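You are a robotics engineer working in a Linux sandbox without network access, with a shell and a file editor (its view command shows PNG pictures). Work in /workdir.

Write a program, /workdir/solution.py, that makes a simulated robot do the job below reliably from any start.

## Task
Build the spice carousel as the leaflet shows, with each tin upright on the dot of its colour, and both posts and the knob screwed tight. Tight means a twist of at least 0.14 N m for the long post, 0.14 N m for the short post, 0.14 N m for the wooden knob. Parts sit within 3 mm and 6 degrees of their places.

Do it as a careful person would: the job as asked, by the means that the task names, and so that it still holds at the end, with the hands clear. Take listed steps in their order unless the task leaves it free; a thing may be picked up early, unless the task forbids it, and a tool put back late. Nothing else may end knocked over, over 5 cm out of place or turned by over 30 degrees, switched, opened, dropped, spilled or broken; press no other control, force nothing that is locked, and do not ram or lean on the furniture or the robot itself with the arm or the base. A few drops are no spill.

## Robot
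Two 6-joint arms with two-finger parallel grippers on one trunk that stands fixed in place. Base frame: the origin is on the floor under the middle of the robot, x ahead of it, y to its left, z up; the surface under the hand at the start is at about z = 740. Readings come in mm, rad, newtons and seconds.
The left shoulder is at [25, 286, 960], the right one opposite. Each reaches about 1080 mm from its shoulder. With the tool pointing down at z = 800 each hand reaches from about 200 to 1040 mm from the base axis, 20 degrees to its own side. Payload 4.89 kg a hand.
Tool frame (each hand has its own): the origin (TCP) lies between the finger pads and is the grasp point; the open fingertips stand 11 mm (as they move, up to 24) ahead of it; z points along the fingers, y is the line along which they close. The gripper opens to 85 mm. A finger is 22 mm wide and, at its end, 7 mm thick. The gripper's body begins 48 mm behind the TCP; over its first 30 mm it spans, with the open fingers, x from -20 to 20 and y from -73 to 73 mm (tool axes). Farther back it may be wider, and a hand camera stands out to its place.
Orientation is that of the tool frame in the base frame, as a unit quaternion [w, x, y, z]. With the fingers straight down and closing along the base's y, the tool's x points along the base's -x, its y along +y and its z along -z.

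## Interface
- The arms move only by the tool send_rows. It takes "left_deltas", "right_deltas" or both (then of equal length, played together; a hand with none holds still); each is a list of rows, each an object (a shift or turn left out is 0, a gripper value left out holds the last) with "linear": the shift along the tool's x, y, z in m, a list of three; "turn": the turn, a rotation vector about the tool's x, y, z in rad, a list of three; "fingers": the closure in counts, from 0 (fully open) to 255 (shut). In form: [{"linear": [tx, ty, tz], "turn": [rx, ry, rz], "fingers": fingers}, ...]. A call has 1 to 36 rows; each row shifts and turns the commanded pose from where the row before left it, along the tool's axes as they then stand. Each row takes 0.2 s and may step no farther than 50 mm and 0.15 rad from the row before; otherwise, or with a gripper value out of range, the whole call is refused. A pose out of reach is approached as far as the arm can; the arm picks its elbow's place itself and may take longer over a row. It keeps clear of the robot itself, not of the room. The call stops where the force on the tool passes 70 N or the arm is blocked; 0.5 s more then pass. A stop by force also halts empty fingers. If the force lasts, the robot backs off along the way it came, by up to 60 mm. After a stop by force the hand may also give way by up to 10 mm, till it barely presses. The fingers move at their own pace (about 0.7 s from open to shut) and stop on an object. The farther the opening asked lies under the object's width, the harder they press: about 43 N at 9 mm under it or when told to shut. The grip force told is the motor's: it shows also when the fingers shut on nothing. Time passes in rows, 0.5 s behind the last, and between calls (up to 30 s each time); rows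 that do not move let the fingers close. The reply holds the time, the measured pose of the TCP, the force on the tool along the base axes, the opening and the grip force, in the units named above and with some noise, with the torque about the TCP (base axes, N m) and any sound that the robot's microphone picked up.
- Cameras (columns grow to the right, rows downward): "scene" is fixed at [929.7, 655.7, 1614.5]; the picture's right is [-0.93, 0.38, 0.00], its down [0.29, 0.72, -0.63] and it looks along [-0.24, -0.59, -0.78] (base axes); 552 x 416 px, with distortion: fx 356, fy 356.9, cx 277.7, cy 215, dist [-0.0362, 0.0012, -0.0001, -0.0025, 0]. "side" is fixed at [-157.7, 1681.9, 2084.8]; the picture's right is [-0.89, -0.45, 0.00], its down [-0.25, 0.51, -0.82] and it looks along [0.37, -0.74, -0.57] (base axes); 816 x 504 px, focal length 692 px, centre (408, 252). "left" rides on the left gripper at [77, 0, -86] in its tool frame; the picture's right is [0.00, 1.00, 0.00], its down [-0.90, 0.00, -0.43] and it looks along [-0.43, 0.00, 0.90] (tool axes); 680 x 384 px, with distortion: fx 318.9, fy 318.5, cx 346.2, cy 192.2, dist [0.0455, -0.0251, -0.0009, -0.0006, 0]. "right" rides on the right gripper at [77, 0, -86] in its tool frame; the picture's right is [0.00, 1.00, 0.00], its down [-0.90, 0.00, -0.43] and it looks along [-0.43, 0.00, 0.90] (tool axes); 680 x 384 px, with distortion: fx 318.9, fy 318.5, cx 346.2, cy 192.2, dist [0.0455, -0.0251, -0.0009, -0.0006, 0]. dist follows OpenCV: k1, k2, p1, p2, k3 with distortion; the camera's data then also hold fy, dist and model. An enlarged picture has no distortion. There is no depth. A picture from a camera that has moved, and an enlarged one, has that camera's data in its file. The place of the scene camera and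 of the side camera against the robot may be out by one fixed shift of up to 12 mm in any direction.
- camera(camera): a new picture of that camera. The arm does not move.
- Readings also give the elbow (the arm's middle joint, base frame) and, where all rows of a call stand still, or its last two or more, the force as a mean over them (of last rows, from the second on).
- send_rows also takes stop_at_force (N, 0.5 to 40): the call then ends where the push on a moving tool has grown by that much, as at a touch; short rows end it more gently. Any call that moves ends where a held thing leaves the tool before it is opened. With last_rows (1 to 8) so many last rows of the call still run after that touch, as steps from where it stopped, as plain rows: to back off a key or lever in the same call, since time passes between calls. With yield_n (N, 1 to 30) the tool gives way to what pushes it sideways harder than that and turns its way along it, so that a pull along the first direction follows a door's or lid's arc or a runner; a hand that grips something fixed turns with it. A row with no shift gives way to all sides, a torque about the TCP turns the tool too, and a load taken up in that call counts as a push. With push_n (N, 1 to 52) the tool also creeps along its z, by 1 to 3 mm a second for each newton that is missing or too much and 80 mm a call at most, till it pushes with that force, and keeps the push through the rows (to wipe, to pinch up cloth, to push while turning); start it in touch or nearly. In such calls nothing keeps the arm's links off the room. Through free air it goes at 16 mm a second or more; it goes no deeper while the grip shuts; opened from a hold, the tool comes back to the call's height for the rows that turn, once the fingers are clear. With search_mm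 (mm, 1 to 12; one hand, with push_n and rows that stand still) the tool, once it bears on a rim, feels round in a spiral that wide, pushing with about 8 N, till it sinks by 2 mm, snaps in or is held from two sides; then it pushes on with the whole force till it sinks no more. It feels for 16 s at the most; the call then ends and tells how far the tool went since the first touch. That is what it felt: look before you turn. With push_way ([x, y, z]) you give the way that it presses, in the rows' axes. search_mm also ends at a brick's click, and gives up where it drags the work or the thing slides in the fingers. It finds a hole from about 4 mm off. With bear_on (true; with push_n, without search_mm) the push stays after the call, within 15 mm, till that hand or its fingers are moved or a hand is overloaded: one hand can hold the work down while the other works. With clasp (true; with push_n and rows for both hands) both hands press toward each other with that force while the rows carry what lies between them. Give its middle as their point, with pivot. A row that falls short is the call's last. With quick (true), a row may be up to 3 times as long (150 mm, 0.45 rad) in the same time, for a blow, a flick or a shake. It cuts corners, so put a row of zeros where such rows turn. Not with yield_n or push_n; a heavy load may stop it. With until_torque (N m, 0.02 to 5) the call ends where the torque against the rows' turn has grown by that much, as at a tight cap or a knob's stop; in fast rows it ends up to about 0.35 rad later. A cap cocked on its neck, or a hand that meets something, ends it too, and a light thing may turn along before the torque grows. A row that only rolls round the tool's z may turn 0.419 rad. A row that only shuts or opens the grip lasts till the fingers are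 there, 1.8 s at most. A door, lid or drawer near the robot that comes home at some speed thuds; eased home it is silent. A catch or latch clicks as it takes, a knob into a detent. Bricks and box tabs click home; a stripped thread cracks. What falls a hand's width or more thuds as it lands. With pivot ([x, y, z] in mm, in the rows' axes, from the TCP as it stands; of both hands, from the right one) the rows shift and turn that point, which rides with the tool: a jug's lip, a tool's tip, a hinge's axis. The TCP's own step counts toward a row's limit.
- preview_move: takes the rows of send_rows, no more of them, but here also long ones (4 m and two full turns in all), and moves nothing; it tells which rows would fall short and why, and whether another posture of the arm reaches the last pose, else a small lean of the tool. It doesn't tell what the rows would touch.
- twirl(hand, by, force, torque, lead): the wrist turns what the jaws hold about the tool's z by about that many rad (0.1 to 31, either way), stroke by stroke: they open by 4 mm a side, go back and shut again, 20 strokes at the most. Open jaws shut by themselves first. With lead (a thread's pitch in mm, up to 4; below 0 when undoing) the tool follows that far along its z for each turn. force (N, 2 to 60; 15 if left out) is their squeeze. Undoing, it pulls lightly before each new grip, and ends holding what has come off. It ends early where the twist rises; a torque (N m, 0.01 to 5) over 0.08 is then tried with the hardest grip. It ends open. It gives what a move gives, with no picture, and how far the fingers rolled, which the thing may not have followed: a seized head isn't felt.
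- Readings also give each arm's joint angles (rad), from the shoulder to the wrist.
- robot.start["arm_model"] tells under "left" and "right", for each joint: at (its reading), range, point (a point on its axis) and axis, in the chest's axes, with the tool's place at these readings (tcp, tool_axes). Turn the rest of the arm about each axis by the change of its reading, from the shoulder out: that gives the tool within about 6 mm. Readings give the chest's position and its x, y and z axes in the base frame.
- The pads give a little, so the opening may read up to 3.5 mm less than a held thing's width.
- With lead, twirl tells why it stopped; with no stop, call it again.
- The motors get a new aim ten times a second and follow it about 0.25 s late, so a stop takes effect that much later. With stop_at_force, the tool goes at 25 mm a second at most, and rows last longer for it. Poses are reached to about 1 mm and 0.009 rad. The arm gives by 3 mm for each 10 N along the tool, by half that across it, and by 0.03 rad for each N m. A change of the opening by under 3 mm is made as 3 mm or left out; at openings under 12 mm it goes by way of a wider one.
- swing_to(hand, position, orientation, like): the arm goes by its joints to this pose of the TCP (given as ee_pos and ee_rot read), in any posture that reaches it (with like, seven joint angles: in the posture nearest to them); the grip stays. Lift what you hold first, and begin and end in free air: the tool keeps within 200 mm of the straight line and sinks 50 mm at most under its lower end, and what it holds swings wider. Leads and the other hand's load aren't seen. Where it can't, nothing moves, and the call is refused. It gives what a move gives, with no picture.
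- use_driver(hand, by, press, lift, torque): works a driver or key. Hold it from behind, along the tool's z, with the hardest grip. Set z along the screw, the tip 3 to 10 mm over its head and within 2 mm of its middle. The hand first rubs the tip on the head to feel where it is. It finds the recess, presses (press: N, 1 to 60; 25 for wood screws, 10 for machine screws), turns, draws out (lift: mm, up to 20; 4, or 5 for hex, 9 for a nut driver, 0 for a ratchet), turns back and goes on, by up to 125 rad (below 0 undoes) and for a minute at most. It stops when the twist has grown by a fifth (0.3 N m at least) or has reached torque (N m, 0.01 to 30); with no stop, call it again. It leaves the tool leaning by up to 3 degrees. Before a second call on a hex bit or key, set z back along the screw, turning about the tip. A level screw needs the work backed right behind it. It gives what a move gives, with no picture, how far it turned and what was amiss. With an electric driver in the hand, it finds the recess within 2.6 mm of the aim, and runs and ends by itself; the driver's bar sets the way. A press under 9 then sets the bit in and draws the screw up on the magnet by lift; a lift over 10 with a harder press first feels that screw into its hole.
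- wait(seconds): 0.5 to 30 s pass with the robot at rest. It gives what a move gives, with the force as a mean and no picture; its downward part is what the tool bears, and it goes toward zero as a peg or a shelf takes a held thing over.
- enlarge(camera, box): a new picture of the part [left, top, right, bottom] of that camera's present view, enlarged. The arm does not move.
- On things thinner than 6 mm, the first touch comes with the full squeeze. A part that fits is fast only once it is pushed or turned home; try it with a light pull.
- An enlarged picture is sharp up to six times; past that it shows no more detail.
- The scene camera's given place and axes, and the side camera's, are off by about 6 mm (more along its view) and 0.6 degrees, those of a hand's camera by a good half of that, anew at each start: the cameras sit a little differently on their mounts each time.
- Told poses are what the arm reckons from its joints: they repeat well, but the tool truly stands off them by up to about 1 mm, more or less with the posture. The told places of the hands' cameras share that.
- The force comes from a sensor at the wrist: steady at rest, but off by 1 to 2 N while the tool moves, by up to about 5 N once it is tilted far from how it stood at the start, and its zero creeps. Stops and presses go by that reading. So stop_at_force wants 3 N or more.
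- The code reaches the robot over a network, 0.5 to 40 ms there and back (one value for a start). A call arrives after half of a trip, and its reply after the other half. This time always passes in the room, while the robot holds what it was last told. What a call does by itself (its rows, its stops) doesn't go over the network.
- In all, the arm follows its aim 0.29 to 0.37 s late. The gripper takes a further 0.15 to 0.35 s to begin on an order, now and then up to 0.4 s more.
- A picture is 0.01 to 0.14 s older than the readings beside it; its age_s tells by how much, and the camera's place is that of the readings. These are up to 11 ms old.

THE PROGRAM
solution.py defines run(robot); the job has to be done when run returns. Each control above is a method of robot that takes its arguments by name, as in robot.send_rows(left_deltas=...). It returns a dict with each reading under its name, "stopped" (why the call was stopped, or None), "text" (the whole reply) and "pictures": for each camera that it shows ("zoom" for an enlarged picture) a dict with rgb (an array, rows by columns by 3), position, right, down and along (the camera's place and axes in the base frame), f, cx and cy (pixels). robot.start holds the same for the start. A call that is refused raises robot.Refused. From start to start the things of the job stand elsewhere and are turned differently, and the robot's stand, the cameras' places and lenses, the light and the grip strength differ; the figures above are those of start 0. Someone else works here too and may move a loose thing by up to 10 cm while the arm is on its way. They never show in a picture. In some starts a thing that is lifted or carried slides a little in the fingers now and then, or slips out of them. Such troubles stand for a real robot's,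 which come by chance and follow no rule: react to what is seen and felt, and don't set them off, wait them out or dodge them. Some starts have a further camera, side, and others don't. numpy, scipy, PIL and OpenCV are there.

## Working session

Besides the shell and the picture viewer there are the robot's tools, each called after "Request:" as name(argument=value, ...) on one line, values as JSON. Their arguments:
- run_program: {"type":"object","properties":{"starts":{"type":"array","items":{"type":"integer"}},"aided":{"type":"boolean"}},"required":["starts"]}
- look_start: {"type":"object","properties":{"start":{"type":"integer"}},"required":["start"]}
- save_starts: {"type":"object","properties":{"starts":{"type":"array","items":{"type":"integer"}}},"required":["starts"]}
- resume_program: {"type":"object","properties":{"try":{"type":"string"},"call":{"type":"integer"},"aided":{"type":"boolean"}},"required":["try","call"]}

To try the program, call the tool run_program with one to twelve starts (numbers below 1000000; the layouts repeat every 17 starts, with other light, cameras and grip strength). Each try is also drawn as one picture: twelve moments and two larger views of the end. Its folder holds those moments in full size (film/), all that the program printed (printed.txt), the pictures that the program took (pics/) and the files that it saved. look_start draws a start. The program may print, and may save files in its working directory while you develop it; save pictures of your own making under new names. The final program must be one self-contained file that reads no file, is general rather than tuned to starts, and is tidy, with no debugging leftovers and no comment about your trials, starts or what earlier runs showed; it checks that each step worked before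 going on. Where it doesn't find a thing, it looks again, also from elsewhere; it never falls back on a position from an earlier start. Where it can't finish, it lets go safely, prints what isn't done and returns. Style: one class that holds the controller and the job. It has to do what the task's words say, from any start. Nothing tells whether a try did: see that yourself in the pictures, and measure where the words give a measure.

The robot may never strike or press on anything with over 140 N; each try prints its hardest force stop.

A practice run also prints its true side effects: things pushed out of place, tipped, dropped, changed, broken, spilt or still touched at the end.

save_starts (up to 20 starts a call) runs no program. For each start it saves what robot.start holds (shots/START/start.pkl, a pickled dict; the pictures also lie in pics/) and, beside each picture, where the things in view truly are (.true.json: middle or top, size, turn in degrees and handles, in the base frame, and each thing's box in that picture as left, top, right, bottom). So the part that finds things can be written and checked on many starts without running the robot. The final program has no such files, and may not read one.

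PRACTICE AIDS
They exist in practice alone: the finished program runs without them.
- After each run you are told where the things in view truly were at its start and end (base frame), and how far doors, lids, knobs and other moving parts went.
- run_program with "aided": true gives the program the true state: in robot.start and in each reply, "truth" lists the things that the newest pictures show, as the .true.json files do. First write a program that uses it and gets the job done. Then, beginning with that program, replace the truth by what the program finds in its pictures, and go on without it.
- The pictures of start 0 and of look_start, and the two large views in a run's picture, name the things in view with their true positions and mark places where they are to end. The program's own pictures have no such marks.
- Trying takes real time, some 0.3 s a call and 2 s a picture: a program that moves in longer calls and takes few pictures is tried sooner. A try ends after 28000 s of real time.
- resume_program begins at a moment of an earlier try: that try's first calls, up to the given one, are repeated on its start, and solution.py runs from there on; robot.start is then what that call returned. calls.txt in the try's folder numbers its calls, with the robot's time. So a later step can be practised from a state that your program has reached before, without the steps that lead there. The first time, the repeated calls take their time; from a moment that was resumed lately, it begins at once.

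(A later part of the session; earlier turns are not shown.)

```bash
cd /workdir; cat src/d_arm.py src/m_move.py
```

```text
# The arms, the hands and their room

def arm_geometry(model, chest):
    """Link lengths and offsets of an arm from its joint axes."""
    point, across, along = np.array(model['point']), np.array(model['axis'][1]), np.array(model['tool_axes'])[2]
    hand = (np.array(model['tcp']) - point[5]) @ along
    wrist = np.array(model['tcp']) - hand * along
    upper, fore, knuckle = (np.linalg.norm(np.cross(link, across))
                            for link in (point[3] - point[1], point[4] - point[3], wrist - point[4]))
    return Record(base=point[0] + chest, hand=hand, side=(wrist - point[0]) @ across,
                  upper=upper, fore=fore, knuckle=knuckle)


def wrist_axes(arm, position, along):
    """The wrist's middle, the common axis of the arm's bending joints and the axis of the last but one joint."""
    wrist = position - arm.hand * along
    offset = wrist - arm.base
    radius = np.maximum(np.hypot(offset[..., 0], offset[..., 1]), abs(arm.side) + 1)
    heading = np.arctan2(offset[..., 1], offset[..., 0]) - np.arcsin(arm.side / radius)
    across = np.stack([-np.sin(heading), np.cos(heading), 0 * heading], -1)
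    return wrist, across, unit(np.cross(along, across))


def posture(arm, tools):
    """For tool poses: the reach left, the margin (about in mm) to any limit, the wrist's roll, points on the links."""
    x, along = tools[..., :3, 0], tools[..., :3, 2]
    wrist, across, outward = wrist_axes(arm, tools[..., :3, 3], along)
    knuckle = wrist - arm.knuckle * outward
    tip = knuckle - arm.side * across
    span = np.linalg.norm(tip - arm.base, axis=-1, keepdims=True)
    run = (arm.upper ** 2 - arm.fore ** 2 + span ** 2) / (2 * span)
    ahead = (tip - arm.base) / span
    elbow = arm.base + run * ahead + np.sqrt(np.maximum(arm.upper ** 2 - run ** 2, 0)) * np.cross(ahead, across)
    roll = np.arctan2(np.sum(np.cross(x, outward) * along, -1), -np.sum(outward * x, -1))
    joints = np.stack([wrist, knuckle, tip]) - arm.base
    trunk = joints[..., 0] - 70 - np.clip(-20 - joints[..., 2], 0, 60) * 3
    other_arm = np.linalg.norm(joints[..., :2] - [40, -1.7 * arm.base[1]], axis=-1) - 265
    limits = [arm.upper + arm.fore - 10 - span[..., 0], np.sum(joints[2] * np.cross(across, Z), -1) - 140,
              100 * (ROLL_LIMIT - np.abs(roll)), 300 * (0.9 - np.abs(np.sum(along * across, -1))), *trunk, *other_arm]
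    links = [wrist, knuckle, tip] + [tip + share * (elbow - tip) for share in (0.18, 0.36, 0.54, 0.75, 1.0)]
    return Record(reach=limits[0], spare=np.min(limits, 0), roll=roll, links=np.stack(links, -2))


def tool_pose(arm, position, along, roll):
    """Tool poses from their positions, their pointing directions and the wrist's roll."""
    outward = wrist_axes(arm, position, along)[2]
    roll = np.asarray(roll)[..., None]
    x = -outward * np.cos(roll) - np.cross(along, outward) * np.sin(roll)
    return frame(np.stack([x, np.cross(along, x), along + 0 * x], -1), position)


def leg(arm, start, end, step):
    """Poses from start to end in a straight line that begins and ends gently and keeps the wrist within its range."""
    rolls = posture(arm, np.array([start, end])).roll
    bend = rotvec(swing(start[:3, 2], end[:3, 2]))
    shift = end[:3, 3] - start[:3, 3]
    size = max(np.linalg.norm(shift) / step, (abs(rolls[1] - rolls[0]) + np.linalg.norm(bend)) / 0.11)
    for _ in range(6):
        ramp = np.arange(int(size) + 3) + 1
        pace = np.minimum(np.minimum(ramp, ramp[::-1]), 3) if size > 1.5 else np.ones(int(size) + 1)
        share = np.append(0, np.cumsum(pace) / pace.sum())
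        poses = tool_pose(arm, start[:3, 3] + share[:, None] * shift,
                          turn(share[:, None] * bend) @ start[:3, 2], rolls[0] + share * (rolls[1] - rolls[0]))
        sharpest = np.linalg.norm(rotvec(np.swapaxes(poses[:-1, :3, :3], 1, 2) @ poses[1:, :3, :3]), axis=1).max()
        if sharpest < 0.135:
            break
        size = (size + 1) * min(sharpest / 0.12, 1.5)
    return poses[1:]


def hand_spheres(width, tip):
    """Spheres (rows of middle and radius) in the tool frame that trace the fingers, the gripper and its camera."""
    rows = []
    for side in (-1, 1):
        for back, thick in ((0, 7), (4, 9.5), (9, 11.5), (16, 12.5), (26, 13), (37, 14)):
            rows += [(x, side * (width / 2 + y), tip - back, 0)
                     for x in np.linspace(-11, 11, 5 if back < 10 else 3) for y in (0, thick)]
        outer = 60 + width * 0.15
        for y, z in ((width / 2 + 9, tip - 48), (width / 2 + 23, tip - 56), ((width / 2 + 13 + outer) / 2, tip - 74),
                     (outer - 9, -78), (width / 4 + 12, -52), (36, -85)):
            rows += [(x, side * y, z, 10) for x in (-8, 8)]
    rows += [(x, y, -58, 10) for x in (-9, 9) for y in (-12, 0, 12)] + [(0, 0, -85, 24)]
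    rows += [(20 * np.cos(a), 20 * np.sin(a), -120, 20) for a in np.arange(8) * np.pi / 4]
    rows += [(0, 0, z, 42) for z in (-150, -190)]
    rows += [(-46, y, z, 14) for y in (-9, 9) for z in (-102, -124)]
    rows += [(85, y, -105, 22) for y in (-8, 8)] + [(55, 0, -125, 12)]
    return np.array(rows, float)


def box_distance(points, low, high):
    out = np.maximum(low - points, points - high)
    return np.linalg.norm(np.maximum(out, 0), axis=-1) + np.minimum(out.max(-1), 0)


def ground_distance(fixtures, level, points):
    """The distance of points from the table and the boards."""
    distance = points[..., 2] - level
    for board in fixtures:
        if 'board' in board.kind:
            half = np.array([*SHAPES[board.kind].size, 2 * BOARD_HEIGHT]) / 2
            distance = np.minimum(distance, box_distance(apply(np.linalg.inv(board.pose), points), -half, half))
    return distance


def thing_distance(fixtures, rows, points):
    """The distance of points from cylinders, from the pegs, from the leaflet and from the wall behind it."""
    distance = np.full(points.shape[:-1], 80.0)
    for fixture in fixtures:
        if fixture.kind == 'tin board':
            rows = np.vstack([rows] + [[*at, *Z, 13, 3.5] for at in apply(fixture.pose, PEGS)])
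        if fixture.kind == 'leaflet':
            local, (slope, wide) = apply(np.linalg.inv(fixture.pose), points), SHAPES['leaflet'].size
            top = slope * LEAFLET_SLOPE
            outside = [local @ np.cross(LEAFLET_SLOPE, Y), np.abs(local[..., 1]) - wide / 2, local[..., 2] - top[2]]
            distance = np.minimum(distance, np.minimum(np.max(outside, 0), top[0] + WALL_GAP - local[..., 0]) - 2)
    flat = points.reshape(-1, 3)
    reach = rows[:, 6:7] + rows[:, 7:] + 80
    rows = rows[np.all((rows[:, :3] > flat.min(0) - reach) & (rows[:, :3] < flat.max(0) + reach), axis=1)]
    if len(rows):
        distance = np.minimum(distance, drum_distance(rows, points).min(-1))
    return distance


@lru_cache(None)
def grips(kind):
    """The ways of holding a part, as tool poses in its frame, the best first: across its axis, or by its two ends."""
    hold, options = HOLDS[kind], []
    leans = (0, 15, 30, 45, 60, 72, 90, 120, 135) if kind in ROLLING else (0, 15)
    for lean, (i, height), (j, bite) in product(leans, enumerate(hold.heights), enumerate(hold.bites)):
        for sign in (1, -1) if lean else (1,):
            rot = turn(np.radians(sign * lean) * Y) @ DOWN
            if lean > 30 or i == 0:
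                pose = frame(rot, height * Z + (bite - fingertip(hold.width)) * rot[:, 2])
                cost = min(lean, 45) / 30 + 0.4 * abs(i - (lean > 30)) + 0.5 * j
                options.append(Record(pose=pose, width=hold.width, lean=lean, cost=cost))
    if kind in ROLLING and length(kind) < 75:
        for side, bite in product((1, -1), (7, 4)):
            rot = np.column_stack([side * Y, side * Z, X])
            pose = frame(rot, length(kind) / 2 * Z + (bite - fingertip(length(kind))) * X)
            options.append(Record(pose=pose, width=length(kind), lean=90, cost=5 - bite / 4))
    return sorted(options, key=lambda grip: grip.cost)


def lying(kind, yaw):
    """The pose of a part that lies with its middle over the origin and its top toward an azimuth."""
    rot = turn(yaw * Z) @ turn((np.pi / 2 - (0.4 if kind == 'knob' else 0)) * Y)
    return frame(rot, -length(kind) / 2 * rot[:, 2])


class Carousel:
    """The controller and the job."""

    def __init__(self, robot):
        self.robot, self.now = robot, dict(robot.start)
        chest = np.array(self.now['chest position'])
        self.arms = {hand: arm_geometry(self.now['arm_model'][hand], chest) for hand in HANDS}
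        self.mounts = {hand: np.zeros(6) for hand in HANDS}
        self.offsets = {hand: np.eye(4) for hand in HANDS}
        self.lenses = {hand: make_view(self.now['pictures'][hand], self.tool(hand), 85, self.mounts[hand])
                       for hand in HANDS}
        self.level = 740.0
        self.fixtures, self.parts, self.built, self.failures = [], [], [], []
        self.unread = set()
        self.tours = self.setbacks = 0
        self.load = None
        self.busy = None

    # Moving

    def call(self, control, **arguments):
        try:
            self.now.update(getattr(self.robot, control)(**arguments))
        except self.robot.Refused as refusal:
            raise Trouble(f'the robot refused a call: {refusal}') from refusal
        return self.now

    def tool(self, hand):
        """The pose of the point between the fingers."""
        w, *xyz = self.now[hand + '_ee_rot']
        return frame(Rotation.from_quat([*xyz, w]).as_matrix(), self.now[hand + '_ee_pos']) @ self.offsets[hand]

    def width(self, hand):
        return self.now[hand + '_width']

    def rows(self, hand, poses):
        """The argument that takes a tool from where it is through these poses."""
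        told = np.concatenate([[self.tool(hand)], poses]) @ np.linalg.inv(self.offsets[hand])
        return {hand + '_deltas': [{'linear': (step[:3, 3] / 1000).tolist(), 'turn': rotvec(step[:3, :3]).tolist()}
                                   for step in np.linalg.inv(told[:-1]) @ told[1:]]}

    def send(self, hand, poses, still=0, **options):
        """Plays tool poses as rows and tells why that was stopped, if it was."""
        poses = np.concatenate([poses, np.repeat(poses[-1:], still, axis=0)])
        for chunk in np.array_split(poses, (len(poses) - 1) // 36 + 1):
            if self.call('send_rows', **self.rows(hand, chunk), **options)['stopped']:
                return self.now['stopped']

    def reaches(self, hand, poses):
        """Whether the robot itself holds a way to be in reach."""
        some = poses[::-(len(poses) // 36 + 1)][::-1]
        return 'fall short' not in self.call('preview_move', **self.rows(hand, some))['text']

    def mishaps(self, tools):
        """For each tool pose: how often something went wrong near it during this step."""
        between = np.linalg.inv(np.reshape(self.failures, (-1, 1, 4, 4))) @ tools
        alike = np.trace(between[..., :3, :3], axis1=2, axis2=3) > 2.95
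        return np.sum(alike & (np.linalg.norm(between[..., :3, 3], axis=2) < 70), axis=0)

    def set_fingers(self, hand, width):
        counts = int(np.clip(round(255 * (1 - width / 85)), 0, 255))
        self.call('send_rows', **{hand + '_deltas': [{'fingers': counts}, {}, {}]})

    def settle(self, hand, goal):
        """Takes out what is left between the tool and its goal."""
        for _ in range(3):
            miss = np.linalg.inv(self.tool(hand)) @ goal
            if np.linalg.norm(miss[:3, 3]) < 0.25 and np.linalg.norm(rotvec(miss[:3, :3])) < 0.003:
                return
            self.send(hand, leg(self.arms[hand], self.tool(hand), goal, 10), still=2)

    def clearance(self, hand, tools, balls, rows, spare=0):
        """For each tool pose: the room round the arm and round spheres on the tool; -inf if out of reach."""
        pose = posture(self.arms[hand], tools)
        room = np.full(len(tools), -np.inf)
        for chunk in np.array_split(np.flatnonzero(pose.spare > spare), len(tools) // 16 + 1):
            if len(chunk):
                points, links = apply(tools[chunk], balls[:, :3]), pose.links[chunk]
                near = np.minimum(thing_distance(self.fixtures, rows, points),
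                                  ground_distance(self.fixtures, self.level, points) * 3) - balls[:, 3]
                far = np.minimum(thing_distance(self.fixtures, rows, links), links[..., 2] - self.level - BOARD_HEIGHT)
                room[chunk] = np.minimum(near.min(1), np.where(far < 80, far - 66, 80).min(1))
        return room

    def body(self, hand):
        """Spheres round the hand and what it holds."""
        balls = hand_spheres(self.width(hand), fingertip(self.width(hand)))
        if self.load:
            held = spheres(self.load.part)
            balls = np.vstack([balls, np.column_stack([apply(self.load.pose, held[:, :3]), held[:, 3]])])
        return balls

    def obstacles(self, *skipped):
        return drums(without(self.parts, *skipped, self.load and self.load.part))

    def loose_parts(self):
        return without(self.parts, *self.built)

    def climb(self, hand, pose, height):
        """The corners of the way from a pose up to a height: straight up as far as the arm reaches, then inward."""
        arm = self.arms[hand]
        column = shifted(pose, np.outer(np.linspace(max(height - pose[2, 3], 0), 0, 30), Z))
        row = shifted(column[0], np.outer(np.arange(0, 300, 5), unit((arm.base - pose[:3, 3]) * [1, 1, 0])))
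        in_reach = [np.append(posture(arm, poses[:-1]).reach > 0, True) for poses in (column, row)]
        return [pose, column[in_reach[0].argmax()], row[in_reach[1].argmax()]]

    def route(self, hand, goal):
        """The lowest clear way to a pose: up, across and down; a narrow one only if there is no wide one."""
        arm, start, balls, rows = self.arms[hand], self.tool(hand), self.body(hand), self.obstacles()
        pace, spare = 28 if self.load else 40, min(posture(arm, start).spare, 0) - 5
        first, last = np.minimum(self.clearance(hand, np.array([start, goal]), balls, rows, spare) - 1, 8)
        far = np.linalg.norm((goal - start)[:2, 3]) > 70
        for caution, height in product((1, 0.5), np.arange(min(start[2, 3], goal[2, 3]), self.level + 520, 25)):
            corners = self.climb(hand, start, height) + self.climb(hand, goal, height)[::-1]
            legs = {i: leg(arm, corners[i], corners[i + 1], pace if i == 2 else 20) for i in (2, 0, 1, 3, 4)
                    if i == 2 or not np.allclose(corners[i], corners[i + 1])}
            if far and apply(legs[2], balls[:, :3])[..., 2].min() < self.level + 95:
                continue
            needs = np.array([first, first, 20 if far else min(first, last), last, last])
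            needs = np.minimum(needs, caution * needs)
            if all(self.clearance(hand, legs[i], balls, rows, spare).min() > needs[i] for i in legs):
                way = np.concatenate([legs[i] for i in sorted(legs)])
                if self.reaches(hand, way):
                    return way
        self.failures.append(goal)
        raise Trouble(f'the {hand} hand has no clear way')

    def travel(self, hand, goal):
        """Brings a hand to a pose, after the other one has made room."""
        if self.busy not in (None, hand):
            self.park(self.busy)
        self.busy = hand
        stopped = self.send(hand, self.route(hand, goal), still=2)
        if stopped or np.linalg.norm((self.tool(hand) - goal)[:3] * [100, 100, 100, 1]) > 8:
            self.failures.append(goal)
            raise Trouble(f'the {hand} hand did not arrive: {stopped}')

    def open_at(self, hand, pose):
        """Brings a hand to a pose in free air and opens it, so that its camera sees past the fingers."""
        self.travel(hand, pose)
        if self.width(hand) < 80 and not self.load:
            self.set_fingers(hand, 85)

    def roomy(self, hand, poses, room):
        """Which tool poses leave so much room round the hand, as it is and open."""
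        balls = np.vstack([self.body(hand), hand_spheres(85, fingertip(85))])
        return (self.clearance(hand, poses, balls, self.obstacles()) > room) & (self.mishaps(poses) == 0)

    def park(self, hand):
        """Draws a hand back to its own side, from where its camera watches the carousel."""
        base = self.arms[hand].base
        pose = frame(DOWN, [base[0] + 340, base[1] * 1.3, self.level + 420])
        if self.built:
            foot = middle(self.built[0])
            ray = foot - pose[:3, 3] - 70 * Z
            pose = self.eye_pose(hand, foot, bearing(ray), angle(ray, -Z), np.linalg.norm(ray))
        self.open_at(hand, pose)
        self.busy = None
```

```bash
cd /workdir; cat src/n_see.py src/o_plan.py src/z_run.py
```

```text
    # Looking

    def picture(self, hand, target=None, radius=None):
        """A view from the hand's camera: the whole picture, or enlarged to a ball round a target."""
        lens, tool = self.lenses[hand], self.tool(hand)
        box = [0, 0, *lens.size]
        if target is not None:
            pixel, depth = project(lens, apply(lens.tool @ np.linalg.inv(tool), target))
            half = np.minimum(max(lens.f * radius / depth, lens.size[1] / 10) * lens.size / lens.size[1], lens.size / 2)
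            pixel = np.clip(pixel, half, lens.size - half)
            box = [*np.ceil(pixel - half), *np.floor(pixel + half)]
        picture = self.call('enlarge', camera=hand, box=[int(side) for side in box])['pictures']['zoom']
        view = make_view(picture, tool, self.width(hand), self.mounts[hand])
        view.white = lens.white = view.white if target is None else lens.white
        return view

    def eye_pose(self, hand, target, azimuth, zenith, distance):
        """The tool pose from which the camera looks at a target, toward an azimuth and so far off the vertical."""
        lens = np.linalg.inv(self.lenses[hand].tool) @ self.lenses[hand].told
        rot = turn(azimuth * Z) @ turn((angle(lens[:3, 2], Z) - zenith) * Y) @ DOWN
        return frame(rot, target - rot @ (lens[:3, 3] + distance * lens[:3, 2]))

    def look(self, hand, target, azimuth, zenith, distance):
        """A list with the view of a target, as near to the one asked (angles in degrees) as the arm can take it."""
        asked = np.radians(azimuth), np.radians(zenith), distance
        easiest = bearing(target - self.arms[hand].base), np.radians(zenith + 28), 1.2 * distance
        poses = np.array([self.eye_pose(hand, target, *way) for way in np.linspace(asked, easiest, 11)])
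        clear = self.roomy(hand, poses, 35)
        if not clear.any():
            return []
        self.open_at(hand, poses[np.argmax(clear)])
        return [self.picture(hand)]

    def find_fixtures(self):
        """Finds the boards from high above, then the leaflet behind them."""
        views = []
        for reach in (660, 800):
            for hand in HANDS:
                target = np.array([reach, self.arms[hand].base[1] * 0.7, self.level])
                views += self.look(hand, target, 0, reach / 8 - 68, 550)
            boards = find_boards(views, (200, 1250, -850, 850), self.level)
            if len(boards) == 2:
                break
        else:
            raise Trouble('the two boards are not in sight')
        for board in boards:
            search(board, views, variations(board, lattice(X, Y, (24, 24), 4), yaws((-2, 0, 2))), 3)
        fit(boards, views, (6, 4, 3), FLAT)
        between = np.mean([apply(board.pose, SHAPES[board.kind].size[0] / 2 * X) for board in boards], 0)
        leaflet = Record(kind='leaflet', pose=frame(boards[0].pose[:3, :3], between))
        views = sum((self.look(hand, between + 120 * Z + side * 100 * Y, -side * 25, 48, 500)
                     for hand, side in (('left', 1), ('right', -1))), [])
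        search(leaflet, views, variations(leaflet, lattice(X, Y, (100, 130), 5), yaws(range(-4, 5, 2))), 4)
        fit([leaflet], views, (8, 5, 3), FLAT)
        self.fixtures = boards + [leaflet]

    def tour(self):
        """Views of the table all round both boards; each tour takes them from other sides."""
        views, aside = [], (0, 35, -35)[self.tours % 3]
        self.tours += 1
        for hand, board in zip(HANDS, sorted(self.fixtures[:2], key=lambda board: board.pose[1, 3])):
            inward = -np.sign(self.arms[hand].base[1])
            for x, y, azimuth, zenith, distance in TOUR:
                target = apply(board.pose, (x, inward * y, 0))
                views += self.look(hand, target, inward * azimuth + aside, zenith, distance)
        return views

    def find_table(self, views):
        """Calibrates the cameras on the boards, sets the leaflet right and finds the four edges of the table."""
        boards, leaflet = self.fixtures[:2], self.fixtures[2]
        self.calibrate(views, boards, (9, 6, 4, 3, 2, 2), FLAT)
        search(leaflet, views, variations(leaflet, lattice(X, Y, (14, 14), 2), yaws(range(-4, 5))), 1.5)
        fit([leaflet], views, (2, 1.5), (4, 4, 0.1, 1e-4, 1e-4, 0.02))
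        centre, edges = np.mean([board.pose[:3, 3] for board in boards], 0), []
        for quarter, near in enumerate((240, 480, 220, 480)):
            edge = Record(kind='table edge', pose=frame(boards[0].pose[:3, :3] @ turn(quarter * np.pi / 2 * Z), centre))
            shifts = np.outer(np.arange(near, near + 320, 2), edge.pose[:3, 0])
            search(edge, views, variations(edge, shifts, yaws(range(-3, 4))), 2, self.fixtures)
            edges.append(edge)
        self.fixtures += edges

    def spots(self, step, margin):
        """A grid of points on the table and the boards, so far from the table's edges and the leaflet."""
        spots = np.mean([board.pose[:3, 3] for board in self.fixtures[:2]], 0) + lattice(X, Y, (550, 800), step)
        spots[:, 2] = ground_height(self.fixtures, spots)
        inside = np.min([(edge.pose[:3, 3] - spots) @ edge.pose[:3, 0] for edge in self.fixtures[3:]], 0)
        return spots[(inside > margin) & (thing_distance(self.fixtures[2:], drums([]), spots) > min(margin, 75))]

    def calibrate(self, views, things, spans, leeway):
        """Corrects each hand camera's mount so that its views agree about these things."""
        for hand in HANDS:
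            own = [view for view in views if view.mount is self.mounts[hand]]
            fit(things, own, spans, leeway, others=things, mount=self.mounts[hand])

    def find_fingers(self, views):
        """Measures where each hand's fingers are against its told tool point."""
        for hand in HANDS:
            shifts = []
            for view in views:
                if view.mount is self.mounts[hand]:
                    fingers = Record(kind='fingers', pose=view.tool)
                    unmasked = Record(**{**vars(view), 'tool': np.eye(4)})
                    fit([fingers], [unmasked], (4, 3, 2, 1.5, 1, 0.7), (4, 4, 4, 1e-4, 1e-4, 1e-4))
                    shifts.append(apply(np.linalg.inv(view.tool), fingers.pose[:3, 3]))
            self.offsets[hand] = shifted(self.offsets[hand], np.clip(np.median(shifts, 0), -2.5, 2.5))

    def detect(self, kind, count, views, known):
        """The best few parts of a kind that the views show beside the known ones."""
        found = guesses(kind, views, self.spots(6, 3), known, self.fixtures, count + 4)
        found = [part for part in found if part.score > 0.7 * found[min(count, len(found)) - 1].score]
        for part in found:
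            home_in(part, views, known, self.fixtures, (2.5, 2, 1.5, 1.2))
            part.score += likeness(kind, views, part.pose[None], 1.5, known + self.fixtures)[0]
        kept = []
        for part in sorted(found, key=lambda part: -part.score):
            if all(overlap(part, other) < 4 for other in known + kept):
                kept.append(part)
        return [part for part in kept[:count] if part.score > (0.55 if kind == 'tin' else 0.35)]

    def survey(self):
        """Looks over the whole table for the carousel as far as it is built, and for each part that has gone."""
        if not self.fixtures:
            self.find_fixtures()
        views, first = self.tour(), len(self.fixtures) == 3
        if first:
            self.find_table(views)
        mates = [part for part in self.built if not is_round(part.kind)] or self.built[:1]
        for mate in mates:
            self.find_mate(mate, views, 130 if mate is mates[0] else 0)
            self.measure_mate(mate, views, (3, 2, 1.2))
        for part in self.built:
            part.seen_by = None
        known = self.built + [part for part in self.loose_parts() if self.has_stayed(part, views)]
        for kind, count in STOCK.items():
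            missing = count - sum(part.kind == kind for part in known)
            found = self.detect(kind, missing, views, known) if missing else []
            if first and kind == 'tin':
                self.calibrate(views, known + found, (2, 1.5, 1.2, 1), (2, 2, 1, 0.02, 0.02, 0.05))
                fit(self.fixtures[:2], views, (5, 3, 2), FLAT, others=known + found)
                self.find_fingers(views)
            for part, name in zip(found, tin_names(found, views, known) if kind == 'tin' else [kind] * count):
                part.name, part.seen_by = name, None
                if not is_round(kind):
                    match_dots(part, [], views)
            self.note('found', kind=kind, found=found)
            known += found
        self.parts = known
        for part in self.loose_parts():
            if abs(part.pose[2, 2]) > 0.998:
                part.pose = levelled(part)
            if part.kind == 'foot' and not self.built:
                part.mate, part.sure = None, True
                self.built.append(part)
        if not self.built:
            raise Trouble('the foot is not in sight')
        self.park(HANDS[0])

    def has_stayed(self, part, views):
        """Whether the views show a loose part where it was."""
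        others, part.seen_by = without(self.parts, part), None
        fit([part], views, (2.5, 2, 1.5, 1.2), (2, 2, 1, 0.03, 0.03, 0.03), others=others)
        if part.kind == 'tin' and colour_gap(tin_shade(part, views, others), part.name) > 0.4:
            return False
        return agreement([part], views, others, 1.2) > 0.35

    def viewpoints(self, hand, part):
        """Two tool poses from which the camera sees much of a part, and from well apart."""
        distance = 150 + girth(part.kind) + length(part.kind) / 3
        ways = product(np.arange(12) * np.pi / 6, np.radians((26, 42, 55)), (distance, distance + 70))
        poses = np.array([self.eye_pose(hand, middle(part), *way) for way in ways])
        poses = poses[self.roomy(hand, poses, 22)]
        if len(poses) < 2:
            raise Trouble(f'the {hand} hand cannot look at the {part.kind}')
        lens = np.linalg.inv(self.lenses[hand].tool) @ self.lenses[hand].told
        eyes, worth = apply(poses, lens[:3, 3]), []
        for pose, eye in zip(poses, eyes):
            probes = outline(part, eye)[2]
            probes = probes[~drums_hide(drums([part]), probes, eye)]
            hidden = drums_hide(self.obstacles(part), probes, eye).mean()
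            worth.append(-hidden - np.linalg.norm(eye - middle(part)) / 700 - 0.3 * angle(pose[:3, 2], -Z))
        rolls = posture(self.arms[hand], np.concatenate([poses, [self.tool(hand)]])).roll
        rays = eyes - middle(part)
        pairs = (np.add.outer(worth, worth) + 1.5 * np.minimum(angle(rays[:, None], rays), 0.75)
                 - 0.04 * (np.abs(np.subtract.outer(rolls[:-1], rolls[:-1])) + np.abs(rolls[:-1] - rolls[-1])[:, None]))
        return poses[list(np.unravel_index(pairs.argmax(), pairs.shape))]

    def close_views(self, hand, part, whole=False):
        """Enlarged views of a part from two sides, each after a whole view if that is asked."""
        views = []
        for pose in self.viewpoints(hand, part):
            self.open_at(hand, pose)
            views += [self.picture(hand)] if whole else []
            views.append(self.picture(hand, middle(part), extent(part.kind)))
        return views

    def inspect(self, hand, part):
        """Measures a loose part from close by, and makes sure that its neighbours are where they were."""
        views = self.close_views(hand, part, whole=True)
        whole, near = views[::2], views[1::2]
        others = without(self.parts, part)
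        spans = (2, 1.5, 1, 0.7, 0.5)
        spots = self.spots(5, 3)
        spots = spots[np.linalg.norm((spots - middle(part))[:, :2], axis=1) < 25]
        tries = [Record(kind=part.kind, pose=part.pose)]
        fit(tries, near, (3, *spans), (3, 3, 2, 0.05, 0.05, 0.05), others=others)
        tries[0].score = agreement(tries, near, others, spans[-1])
        if part.kind in ROLLING and (part.pose[2, 2] < 0.8 or tries[0].score < 0.4):
            for guess in guesses(part.kind, near, spots, others, self.fixtures, 2):
                home_in(guess, near, others, self.fixtures, spans)
                tries.append(guess)
        best = max(tries, key=lambda attempt: attempt.score)
        self.note('inspect', part=part, best=best, near=near, whole=whole, others=others)
        if best.score < 0.33 or part.kind == 'tin' and colour_gap(tin_shade(best, near, others), part.name) > 0.5:
            raise Trouble(f'the {title(part.name)} is not where it was seen', part)
        part.pose, part.seen_by = best.pose, hand
        if part.kind == 'tin' and (part.pose[2, 2] < 0.8 or part.name in self.unread):
            self.find_lid(hand, part, near, others)
        if abs(part.pose[2, 2]) > 0.999:
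            part.pose = levelled(part)
        for other in without(others, *self.built):
            if other.kind not in SCREWED and np.linalg.norm(middle(other) - middle(part)) < 160:
                if sum(len(edges_of(other, view, self.parts).points) for view in whole) > 80:
                    if agreement([other], whole, self.parts, 2.5) < 0.25:
                        raise Trouble(f'the {title(other.name)} has been moved', other)

    def find_lid(self, hand, tin, views, others):
        """Tells a tin's top by its label; if that is hidden while it lies, it is sought all round once it stands."""
        side, ahead = label_side(tin, views, others), bearing(middle(tin) - self.arms[hand].base)
        for aside in np.radians((90, -90, 0, 180, 45, -45)) if abs(tin.pose[2, 2]) > 0.8 else ():
            poses = np.array([self.eye_pose(hand, middle(tin), ahead + aside, 1.0, far) for far in (210, 280)])
            poses = poses[self.roomy(hand, poses, 22)]
            if len(poses) and not side:
                self.open_at(hand, poses[0])
                views, copy = [self.picture(hand, middle(tin), extent('tin'))], Record(kind='tin', pose=tin.pose)
                fit([copy], views, (2, 1.5, 1, 0.7), (1.5, 1.5, 1.5, 0.005, 0.005, 0.005), others=others)
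                side = label_side(copy, views, others)
                self.note('label', part=copy, views=views, side=side)
        self.note('lid', name=tin.name, side=side)
        self.unread = self.unread - {tin.name} if side else self.unread | {tin.name}
        if side < 0:
            tin.pose = reversed_part(tin).pose

    def group(self, mate):
        """A carrier or the foot, and the tins that have been measured on it."""
        return [mate] + [part for part in self.built if part.mate is mate and part.sure and part.kind == 'tin']

    def find_mate(self, mate, views, reach):
        """Finds roughly how far the foot or a carrier has been shifted, within a reach, and how far it has turned."""
        count, loose = len(pockets(mate.kind)), self.loose_parts() if reach < 20 else []
        tins = [part for part in self.built if part.mate is mate and part.kind == 'tin']
        turns = np.arange(-np.pi / count, np.pi / count, 0.06 if reach > 20 else 0.03) if count else [0]
        shifts = lattice(X, Y, (reach, reach), 5 if reach > 20 else 3)
        moves = variations(mate, shifts, np.outer(turns, Z)) @ np.linalg.inv(mate.pose)
        scores = sum(likeness(part.kind, views, moves @ part.pose, 2.5, loose) * (3 if part is mate else 1)
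                     for part in [mate, *tins])
        before = mate.pose
        carry([mate, *tins], moves[np.argmax(scores)])
        carry(without(self.built, mate, *tins), frame(np.eye(3), (mate.pose - before)[:3, 3]))
        if count:
            match_dots(mate, tins, views)

    def measure_mate(self, mate, views, spans, leeway=3):
        """Measures the foot or a carrier, moves all that is built along with it, and tells how well the views agree."""
        group, before = self.group(mate), mate.pose
        tilt = leeway / 250 if any(part.mate is mate and part.kind == 'tin' for part in self.built) else 1e-4
        fit(group, views, spans, (leeway, leeway, leeway / 2, tilt, tilt, leeway / 60), others=self.parts, joined=True)
        carry(without(self.built, *group), frame(np.eye(3), (mate.pose - before)[:3, 3]))
        return agreement(group, views, self.parts, spans[-1])

    # Planning

    def best_spin(self, hand, pose, grip, lift, gaps, rows):
        """The best tool pose and opening for a grip turned about the axis of a part that rests at this pose."""
        if abs(pose[2, 2]) < 0.999:
            side = unit(np.cross(Z, pose[:3, 2]))
            pose = frame(np.column_stack([np.cross(side, pose[:3, 2]), side, pose[:3, 2]]), pose[:3, 3])
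        tools = pose @ frame(turn(np.outer(np.arange(40) * np.pi / 20, Z)), 0 * Z) @ grip.pose
        tools = tools[(tools[:, 2, 2] < -0.2) & (np.abs(tools[:, 2, 1]) < 0.35)]
        paths = shifted(tools[:, None], np.outer(np.linspace(0, lift, int(lift / 14) + 2), Z))
        arm = posture(self.arms[hand], paths)
        reached = np.all((arm.spare > 0) & (np.abs(arm.roll) < ROLL_LIMIT - 0.2), axis=1)
        tools, paths, best = tools[reached], paths[reached], Record(cost=np.inf)
        if not len(tools):
            return best
        strain = (0.15 * np.abs(arm.roll[reached, 0]) + np.clip(1 - arm.spare[reached].min(1) / 25, 0, 1)
                  + 1.5 * angle(tools[:, :3, 2], -Z) ** 2 + 5 * np.abs(tools[:, 2, 1]) + 5 * self.mishaps(tools))
        for opening in np.unique(np.minimum(grip.width + np.array(gaps), 85)):
            balls = hand_spheres(opening, fingertip(grip.width))
            room = self.clearance(hand, paths.reshape(-1, 4, 4), balls, rows).reshape(len(tools), -1).min(1)
            room = np.clip(room, 1, 25)
            costs = np.where(room > 1.5, strain + 12 / room + 10 / room ** 2 + 12 / (opening - grip.width), np.inf)
            if costs.min() < best.cost:
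                best = Record(cost=costs.min(), tool=tools[costs.argmin()], opening=opening, room=room[costs.argmin()])
        return best

    def taking(self, hand, part, grip, pose):
        """How a hand takes a part that rests at this pose."""
        rows = drums([Record(kind=part.kind, pose=pose)])
        rows = np.vstack([self.obstacles(part), rows[(rows[:, 7] > 25) | (rows[:, 7] < 7)]])
        return self.best_spin(hand, pose, grip, 35, (18, 11, 6), rows)

    def leaving(self, hand, part, grip, goal, lift):
        """How a hand sets a part down at a goal and lets go."""
        gaps = (7,) if part.kind == 'small carrier' else (14, 8)
        return self.best_spin(hand, goal, grip, lift, gaps, self.obstacles(part))

    def rests(self, part):
        """Upright poses of a part on free level spots, well apart, each with a cost for distance and narrowness."""
        radius, spots = girth(part.kind), self.spots(20, girth(part.kind) + 60)
        around = ground_height(self.fixtures, spots[:, None] + circle(0, radius + 12, 12)[0])
        room = thing_distance(self.fixtures, self.obstacles(part), spots + 12 * Z) - radius
        free = np.all(np.abs(around - spots[:, 2:]) < 1, axis=1) & (room > 25)
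        free &= np.linalg.norm((spots - middle(self.built[0]))[:, :2], axis=1) > radius + 150
        costs = np.linalg.norm((spots - middle(part))[:, :2], axis=1) / 400 + np.clip(60 - room, 0, None) / 15
        chosen = []
        for index in sorted(np.flatnonzero(free), key=costs.__getitem__):
            if all(np.linalg.norm(spots[index] - pose[:3, 3]) > 70 for _, pose in chosen):
                chosen.append((costs[index], frame(np.eye(3), spots[index])))
        return chosen[:40]

    def stopovers(self, part, seat, lift):
        """The best few free spots from which a part can go on to its seat, each with the cost of that."""
        ways = [(grip.cost + self.leaving(hand, part, grip, seat, lift).cost, hand, grip)
                for hand, grip in product(HANDS, grips(part.kind)) if grip.lean <= HOLDS[part.kind].lean]
        ways = [min((way for way in ways if way[1] == hand), key=lambda way: way[0]) for hand in HANDS]
        ways = [way for way in ways if np.isfinite(way[0])]
        if not ways:
            raise Trouble(f'no hand can bring the {title(part.name)} to its place')
        stops = [(cost + min(onward + self.taking(hand, part, grip, pose).cost for onward, hand, grip in ways), pose)
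                 for cost, pose in self.rests(part)]
        return sorted((stop for stop in stops if np.isfinite(stop[0])), key=lambda stop: stop[0])[:10]

    def plan(self, part, seat, moves):
        """The next move of a part after so many: to its seat, else upright to a free spot, else laid down there."""
        hold, best = HOLDS[part.kind], Record(cost=np.inf)
        stops = self.stopovers(part, seat, hold.entry + 14)
        fit_to_seat = part.pose[2, 2] > 0.8 or part.name not in self.unread
        for grip, hand in product(grips(part.kind), HANDS):
            if grip.cost + 3 > best.cost:
                break
            take = self.taking(hand, part, grip, part.pose)
            goals = [(0, seat, hold.entry + 14)] if grip.lean <= hold.lean and fit_to_seat else []
            goals += [(2.5 + 2 * moves + cost, pose, 30) for cost, pose in stops]
            for (cost, pose), aside in product(stops[:4] if grip.lean > 30 else (), (0, -0.8, 0.8)):
                laid = shifted(lying(part.kind, bearing(self.arms[hand].base - pose[:3, 3]) + aside), pose[None, :3, 3])
                goals.append((11.5 + 4 * moves + cost + abs(aside), rested(part.kind, laid, self.fixtures)[0], 30))
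            for extra, goal, height in goals:
                cost = grip.cost + take.cost + extra + 0.7 * (hand != (part.seen_by or self.busy))
                if cost + 1.3 < best.cost:
                    cost += self.leaving(hand, part, grip, goal, height).cost
                    if cost < best.cost:
                        best = Record(cost=cost, hand=hand, take=take, goal=goal, direct=goal is seat, grip=grip)
        if np.isinf(best.cost):
            raise Trouble(f'no hand can take the {title(part.name)} where it is')
        return best


def run(robot):
    Carousel(robot).build()
```

```bash
cd /workdir; ls runs/025_start158 | grep -v '^n[0-9]' | head -50; ls runs/025_start158/film; ls runs/025_start158 | grep '^n' | tail -16; du -sh runs; df -h /workdir | tail -1; grep -il -E "crack|thud" runs/025_*/*.txt; tail -5 runs/025_start158/calls.txt | cut -c1-300
```

```text
calls.txt
film
film.png
log.txt
pics
printed.txt
solution.py
state_1.pkl
state_10.pkl
state_11.pkl
state_12.pkl
state_13.pkl
state_14.pkl
state_15.pkl
state_16.pkl
state_17.pkl
state_18.pkl
state_19.pkl
state_2.pkl
state_3.pkl
state_4.pkl
state_5.pkl
state_6.pkl
state_7.pkl
state_8.pkl
state_9.pkl
00_0s.png
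01_56s.png
02_128s.png
03_213s.png
04_334s.png
05_570s.png
06_785s.png
07_1077s.png
08_1332s.png
09_1650s.png
10_1929s.png
11_2392s.png
n225_mate.pkl
n227_mate.pkl
n228_verify.pkl
n230_inspect.pkl
n233_hover.pkl
n235_load.pkl
n236_mate.pkl
n238_mate.pkl
n239_verify.pkl
n241_inspect.pkl
n243_hover.pkl
n245_load.pkl
n246_mate.pkl
n251_mate.pkl
n252_verify.pkl
n253_hover.pkl
9.3G	runs
/dev/vda        252G   11G   71G  14% /
1125 2382.2 s preview_move
1126 2388.3 s send_rows
1127 2390.2 s send_rows
1128 2390.2 s preview_move
1129 2391.5 s send_rows
```

```bash
cd /workdir; cat > t29.py <<'EOF'
import sys, glob, pickle, numpy as np, cv2
run = sys.argv[1]
tiles = []
for d in sorted(glob.glob(f'runs/{run}_start*')):
    row = []
    # first picture of the pink tin's mate check, last verify (knob)
    fs = sorted(glob.glob(d + '/n*_verify.pkl'))
    for f, i in ((fs[-3], 0), (fs[-3], 1), (fs[-1], 0)):
        n = pickle.load(open(f, 'rb'))
        im = n['views'][i]['rgb']
        im = cv2.resize(im, (320, 181), interpolation=cv2.INTER_AREA)[::-1, ::-1].copy()
        cv2.putText(im, d.split('start')[1] + ' ' + n['part']['name'], (4, 14), 0, .5, (255, 255, 0), 1)
        row.append(im)
    tiles.append(np.hstack(row))
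half = (len(tiles) + 1) // 2
tiles += [0 * tiles[0]] * (2 * half - len(tiles))
cv2.imwrite('m1.png', np.hstack([np.vstack(tiles[:half]), np.vstack(tiles[half:])])[..., ::-1])
EOF
python t29.py 025
```

```text
(no output)
```

View /workdir/m1.png

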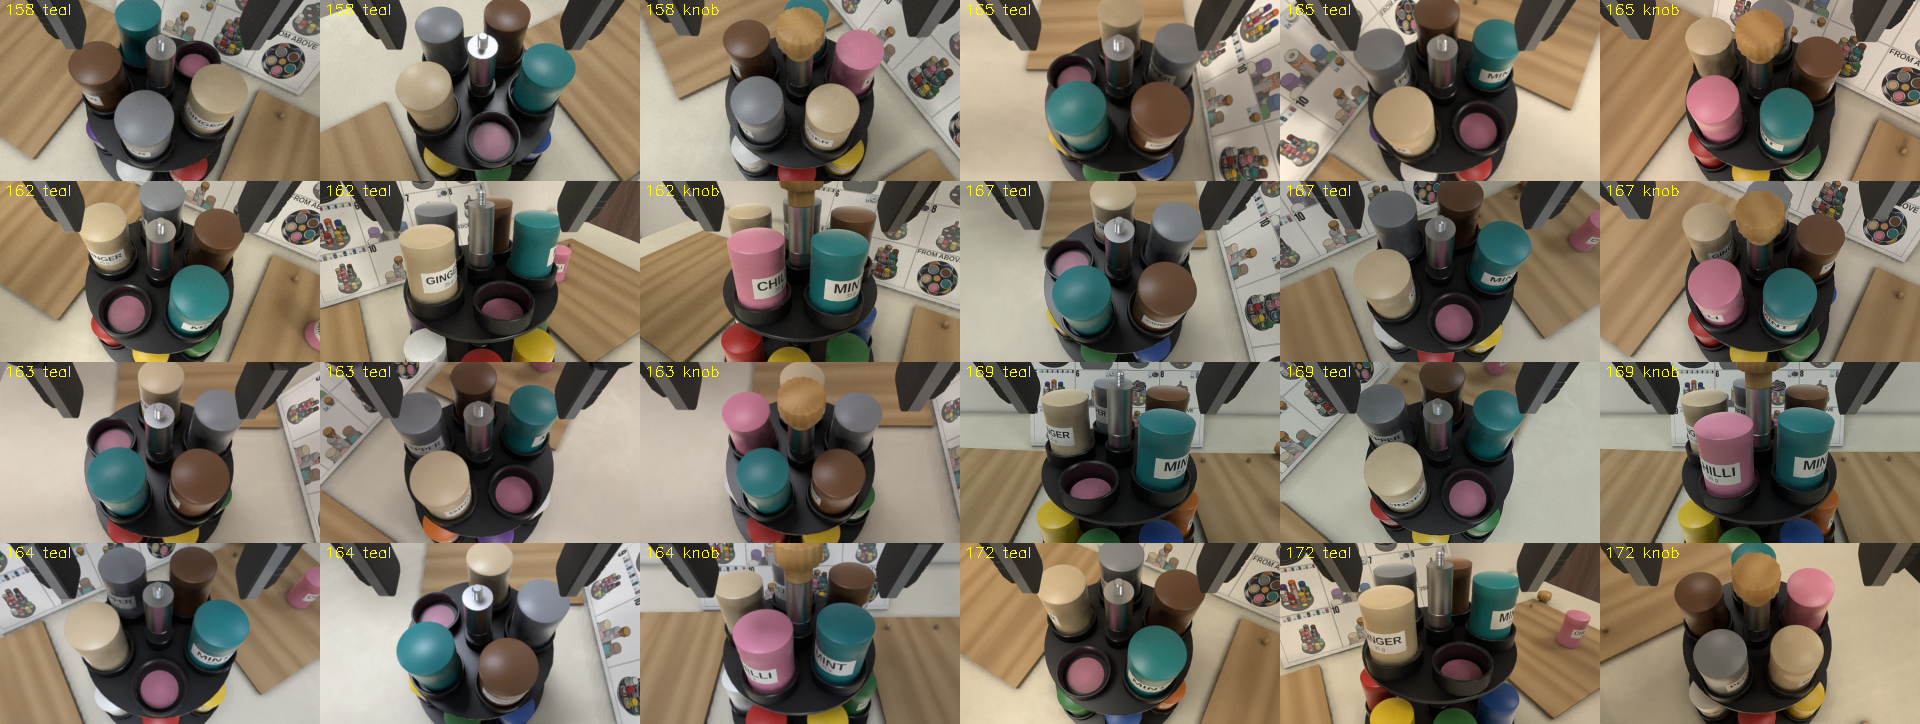

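```bash
cd /workdir; for s in 158 167 172; do echo == $s; grep -B4 -A4 -E "left the tool|slipped" runs/025_start$s/log.txt | cut -c1-170; done
```

```text
== 158
[483 938s]  inspect green [-0.  -0.2  0.5] 0.0deg score 0.60 at [ 806.53 -119.71  782.62] az 1.000
[483 938s] plan green right (0, 43.8, 0.0) direct cost 3.0 open 62 room 24.9
[487 945s]  hover 0.72 [-0.2  0.   0.3] 0.0deg
[492 955s]  closed w 44.4 grip 26 F [-0.3, -0.7, 1.6]
[495 960s] trouble {'why': 'the right hand did not arrive: stopped in row 8 (right hand): the held thing left the tool; the commanded pose is now the measured one'}
[553 1040s]  found green 1.08 [ 800. -105.  782.] 1.00;
[557 1057s] plan green right (0, 43.8, 0.0) direct cost 3.9 open 62 room 22.3
[563 1068s]  mate large carrier [-0.36  0.05  0.52] yaw 0.1 score 0.57 at [757.68  40.91 770.3 ]
[571 1077s]  inspect green [ 0.1 -0.4  0.4] 0.1deg score 0.61 at [ 799.79 -104.97  782.6 ] az 1.000
== 167
[351 709s]  inspect purple [ 0.1 -0.5  0.1] 0.0deg score 0.75 at [858.56 -84.84 782.75] az 1.000
[351 709s] plan purple left (15, 43.8, 0.5) direct cost 3.7 open 62 room 25.0
[355 720s]  hover 0.83 [ 0.6 -0.2  0.2] 0.0deg
[360 730s]  closed w 43.9 grip 44 F [-0.2, -0.9, 0.3]
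[363 737s] trouble {'why': 'the left hand did not arrive: stopped in row 15 (left hand): the held thing left the tool; the commanded pose is now the measured one'}
[424 828s]  found purple 0.86 [799.  65. 761.] 0.04;
[428 845s] plan purple left (90, 70, 3.2) [830.06 317.51 770.89] cost 23.4 open 85 room 6.8
[437 865s]  inspect purple [0.3 2.9 0.6] 176.5deg score 0.63 at [799.69  67.76 761.86] az 0.019
[437 865s] lid {'name': 'purple', 'side': np.float64(-1.0)}
== 172
[189 339s]  inspect long post [0.  0.2 0.4] 0.1deg score 0.55 at [897.32 226.13 807.42] az 1.000
[189 339s] plan long post left (0, 24, 0.5) direct cost 3.7 open 42 room 10.8
[193 349s]  hover 0.67 [-0.4  0.1 -0.1] 0.0deg
[198 359s]  closed w 24.0 grip 26 F [1.5, -0.6, 0.6]
[199 361s] trouble {'why': 'the long post has slipped out of the fingers'}
[259 448s]  found long post 0.80 [897. 226. 807.] 1.00;
[263 460s] plan long post left (0, 24, 0.5) direct cost 4.4 open 42 room 10.8
[269 472s]  mate large carrier [ 0.3  -0.24 -0.8 ] yaw 0.0 score 0.73 at [756.48 120.63 769.5 ]
[277 480s]  inspect long post [0.5 0.1 0.4] 0.1deg score 0.55 at [897.1  225.91 807.14] az 1.000
--
[1092 2163s]  inspect pink [-0.4 -0.2 -0.4] 0.8deg score 0.63 at [ 781.51 -216.06  782.45] az 1.000
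[1092 2163s] plan pink right (0, 43.8, 0.0) direct cost 3.9 open 62 room 25.0
[1096 2172s]  hover 0.84 [-0.3  0.2  0.5] 0.0deg
[1101 2182s]  closed w 44.1 grip 27 F [-0.8, 0.3, 1.8]
[1104 2190s] trouble {'why': 'the right hand did not arrive: stopped in row 23 (right hand): the held thing left the tool; the commanded pose is now the measured one'}
[1162 2272s]  found pink 1.20 [ 797. -177.  770.] -0.02;
[1166 2291s] plan pink right (45, 43.8, 1.5) [ 797.01 -174.09  748.97] cost 13.8 open 62 room 12.8
[1174 2311s]  inspect pink [-0.9  0.   0.5] 0.0deg score 0.65 at [ 796.13 -176.52  770.93] az -0.019
[1174 2311s] lid {'name': 'pink', 'side': np.float64(1.0)}
--
[1206 2384s]  inspect pink [1.7 0.2 0. ] 0.4deg score 0.65 at [ 798.41 -174.16  782.34] az 1.000
[1206 2384s] plan pink right (0, 43.8, 0.0) direct cost 4.0 open 62 room 25.0
[1210 2391s]  hover 0.84 [-0.2  0.1  0.4] 0.0deg
[1215 2400s]  closed w 44.4 grip 27 F [-0.1, 0.5, 2.6]
[1216 2403s] trouble {'why': 'the pink tin has slipped out of the fingers'}
[1274 2483s]  found pink 1.36 [ 799. -173.  783.] 1.00;
[1278 2500s] plan pink right (0, 43.8, 0.0) direct cost 4.6 open 62 room 25.0
[1284 2515s]  mate small carrier [ 0.42  0.11 -0.53] yaw -0.2 score 0.61 at [755.47 121.11 890.46]
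[1292 2527s]  inspect pink [-0.4 -0.  -0. ] 0.2deg score 0.70 at [ 798.11 -173.18  782.71] az 1.000
```

```bash
cd /workdir; cat dev.py | head -60
```

```text
import json,cv2,numpy as np,glob,os
from PIL import Image
def load_src(files=None):
    g={}
    open('/workdir/_all.py','w').write(''.join(open(f).read() for f in sorted(glob.glob('/workdir/src/[a-y]_*.py'))))
    exec(compile(open('/workdir/_all.py').read(),'/workdir/_all.py','exec'),g)
    return g
G=load_src(); G['Carousel'].note=lambda *a,**k:None; globals().update({k:v for k,v in G.items() if not k.startswith('__')})
np.set_printoptions(precision=2,suppress=True,linewidth=160)
def loadview(f,mount=None,width=85.):
    f=f.replace('.png','')
    d=json.load(open(f+'.json')); d['rgb']=np.array(Image.open(f+'.png').convert('RGB'))
    if 'dist' in d:
        K=np.array([[d['f'],0,d['cx']-.5],[0,d['fy'],d['cy']-.5],[0,0,1]]); K2=K.copy(); K2[1,1]=d['f']
        d['rgb']=cv2.undistort(d['rgb'],K,np.array(d['dist']),None,K2)
    Rc=np.column_stack([d['right'],d['down'],d['along']])
    s,c=0.431,0.9024
    M=np.column_stack([[0,1,0],[-c,0,-s],[-s,0,c]])
    Rt=Rc@M.T
    return make_view(d,frame(Rt,np.array(d['position'])-Rt@[77.5,0,-85.5]),width,np.zeros(6) if mount is None else mount)
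def P(kind,base,axis=(0,0,1),yaw=0,**k):
    return Record(kind=kind,name=kind,pose=frame(swing(Z,unit(np.array(axis,float)))@turn(yaw*Z),base),**k)
def draw(view,parts,others=(),sc=1,col=(0,255,0)):
    im=view.rgb[:,:,::-1].astype(np.uint8).copy()
    if sc!=1: im=cv2.resize(im,None,fx=sc,fy=sc,interpolation=cv2.INTER_CUBIC)
    for p in parts:
        e=edges_of(p,view,others)
        for u in e.pixels: cv2.circle(im,tuple(int(x) for x in ((u+.5)*sc-.5)*8),8,col,-1,cv2.LINE_AA,3)
    return im
def grid(ims,cols,out='/workdir/m1.png'):
    H=max(i.shape[0] for i in ims);W=max(i.shape[1] for i in ims)
    ims=[cv2.copyMakeBorder(i,0,H-i.shape[0],0,W-i.shape[1],0) for i in ims]
    while len(ims)%cols: ims.append(ims[0]*0)
    cv2.imwrite(out,np.vstack([np.hstack(ims[i:i+cols]) for i in range(0,len(ims),cols)]))
def ground(view,uv,z):
    c=camera(view); d=c[:3,:3]@np.append((np.array(uv,float)-view.centre)/view.f,1)
    return c[:3,3]+d*(z-c[2,3])/d[2]
def plane(view,o,ex,ey,xs,ys):
    pts=np.array(o)+xs[None,:,None]*ex+ys[:,None,None]*ey
    return sample(view.rgb,project(view,pts)[0])[:,:,::-1].astype(np.uint8).copy()
import pickle
OFF={0:(0,0),1:(-50,200),2:(50,100),3:(-100,150),4:(-150,150),5:(0,50),6:(-100,0),7:(0,100),8:(-150,0),9:(-50,150),10:(-50,100),11:(-50,150),12:(-100,50),13:(-150,100),14:(-50,150),15:(50,200),16:(-100,50)}
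def unpack(ds,mounts):
    return [make_view(dict(rgb=d['rgb'],right=d['told'][:3,0],down=d['told'][:3,1],along=d['told'][:3,2],position=d['told'][:3,3],f=d['f'],cx=d['centre'][0]+.5,cy=d['centre'][1]+.5),d['tool'],d['width'],mounts[d['hand']]) for d in ds]
def loadsurvey(f):
    d=pickle.load(open(f,'rb')); m={h:np.zeros(6) for h in HANDS}
    return Record(mounts=m,leaf=unpack(d['leaf'],m),views=unpack(d['views'],m),fixtures=[Record(kind=k,pose=p) for k,p in d['fixtures']])
def loadnote(f,mounts=None):
    d=pickle.load(open(f,'rb')); mounts=mounts or d['mounts']
    def conv(o):
        if isinstance(o,dict) and 'rgb' in o:
            v=unpack([o],mounts)[0]; v.white=o['white']; return v
        if isinstance(o,dict) and 'pose' in o: return Record(**o)
        if isinstance(o,list): return [conv(x) for x in o]
        return o
    return Record(**{k:conv(v) for k,v in d.items()})
def runsurvey(d,mounts=None):
    """first survey of a run: (4 fixture views, tour views)"""
    mounts=mounts or {h:np.zeros(6) for h in HANDS}
    fs=sorted(glob.glob(d+'/pics/*_zoom.json')); out=[]
```

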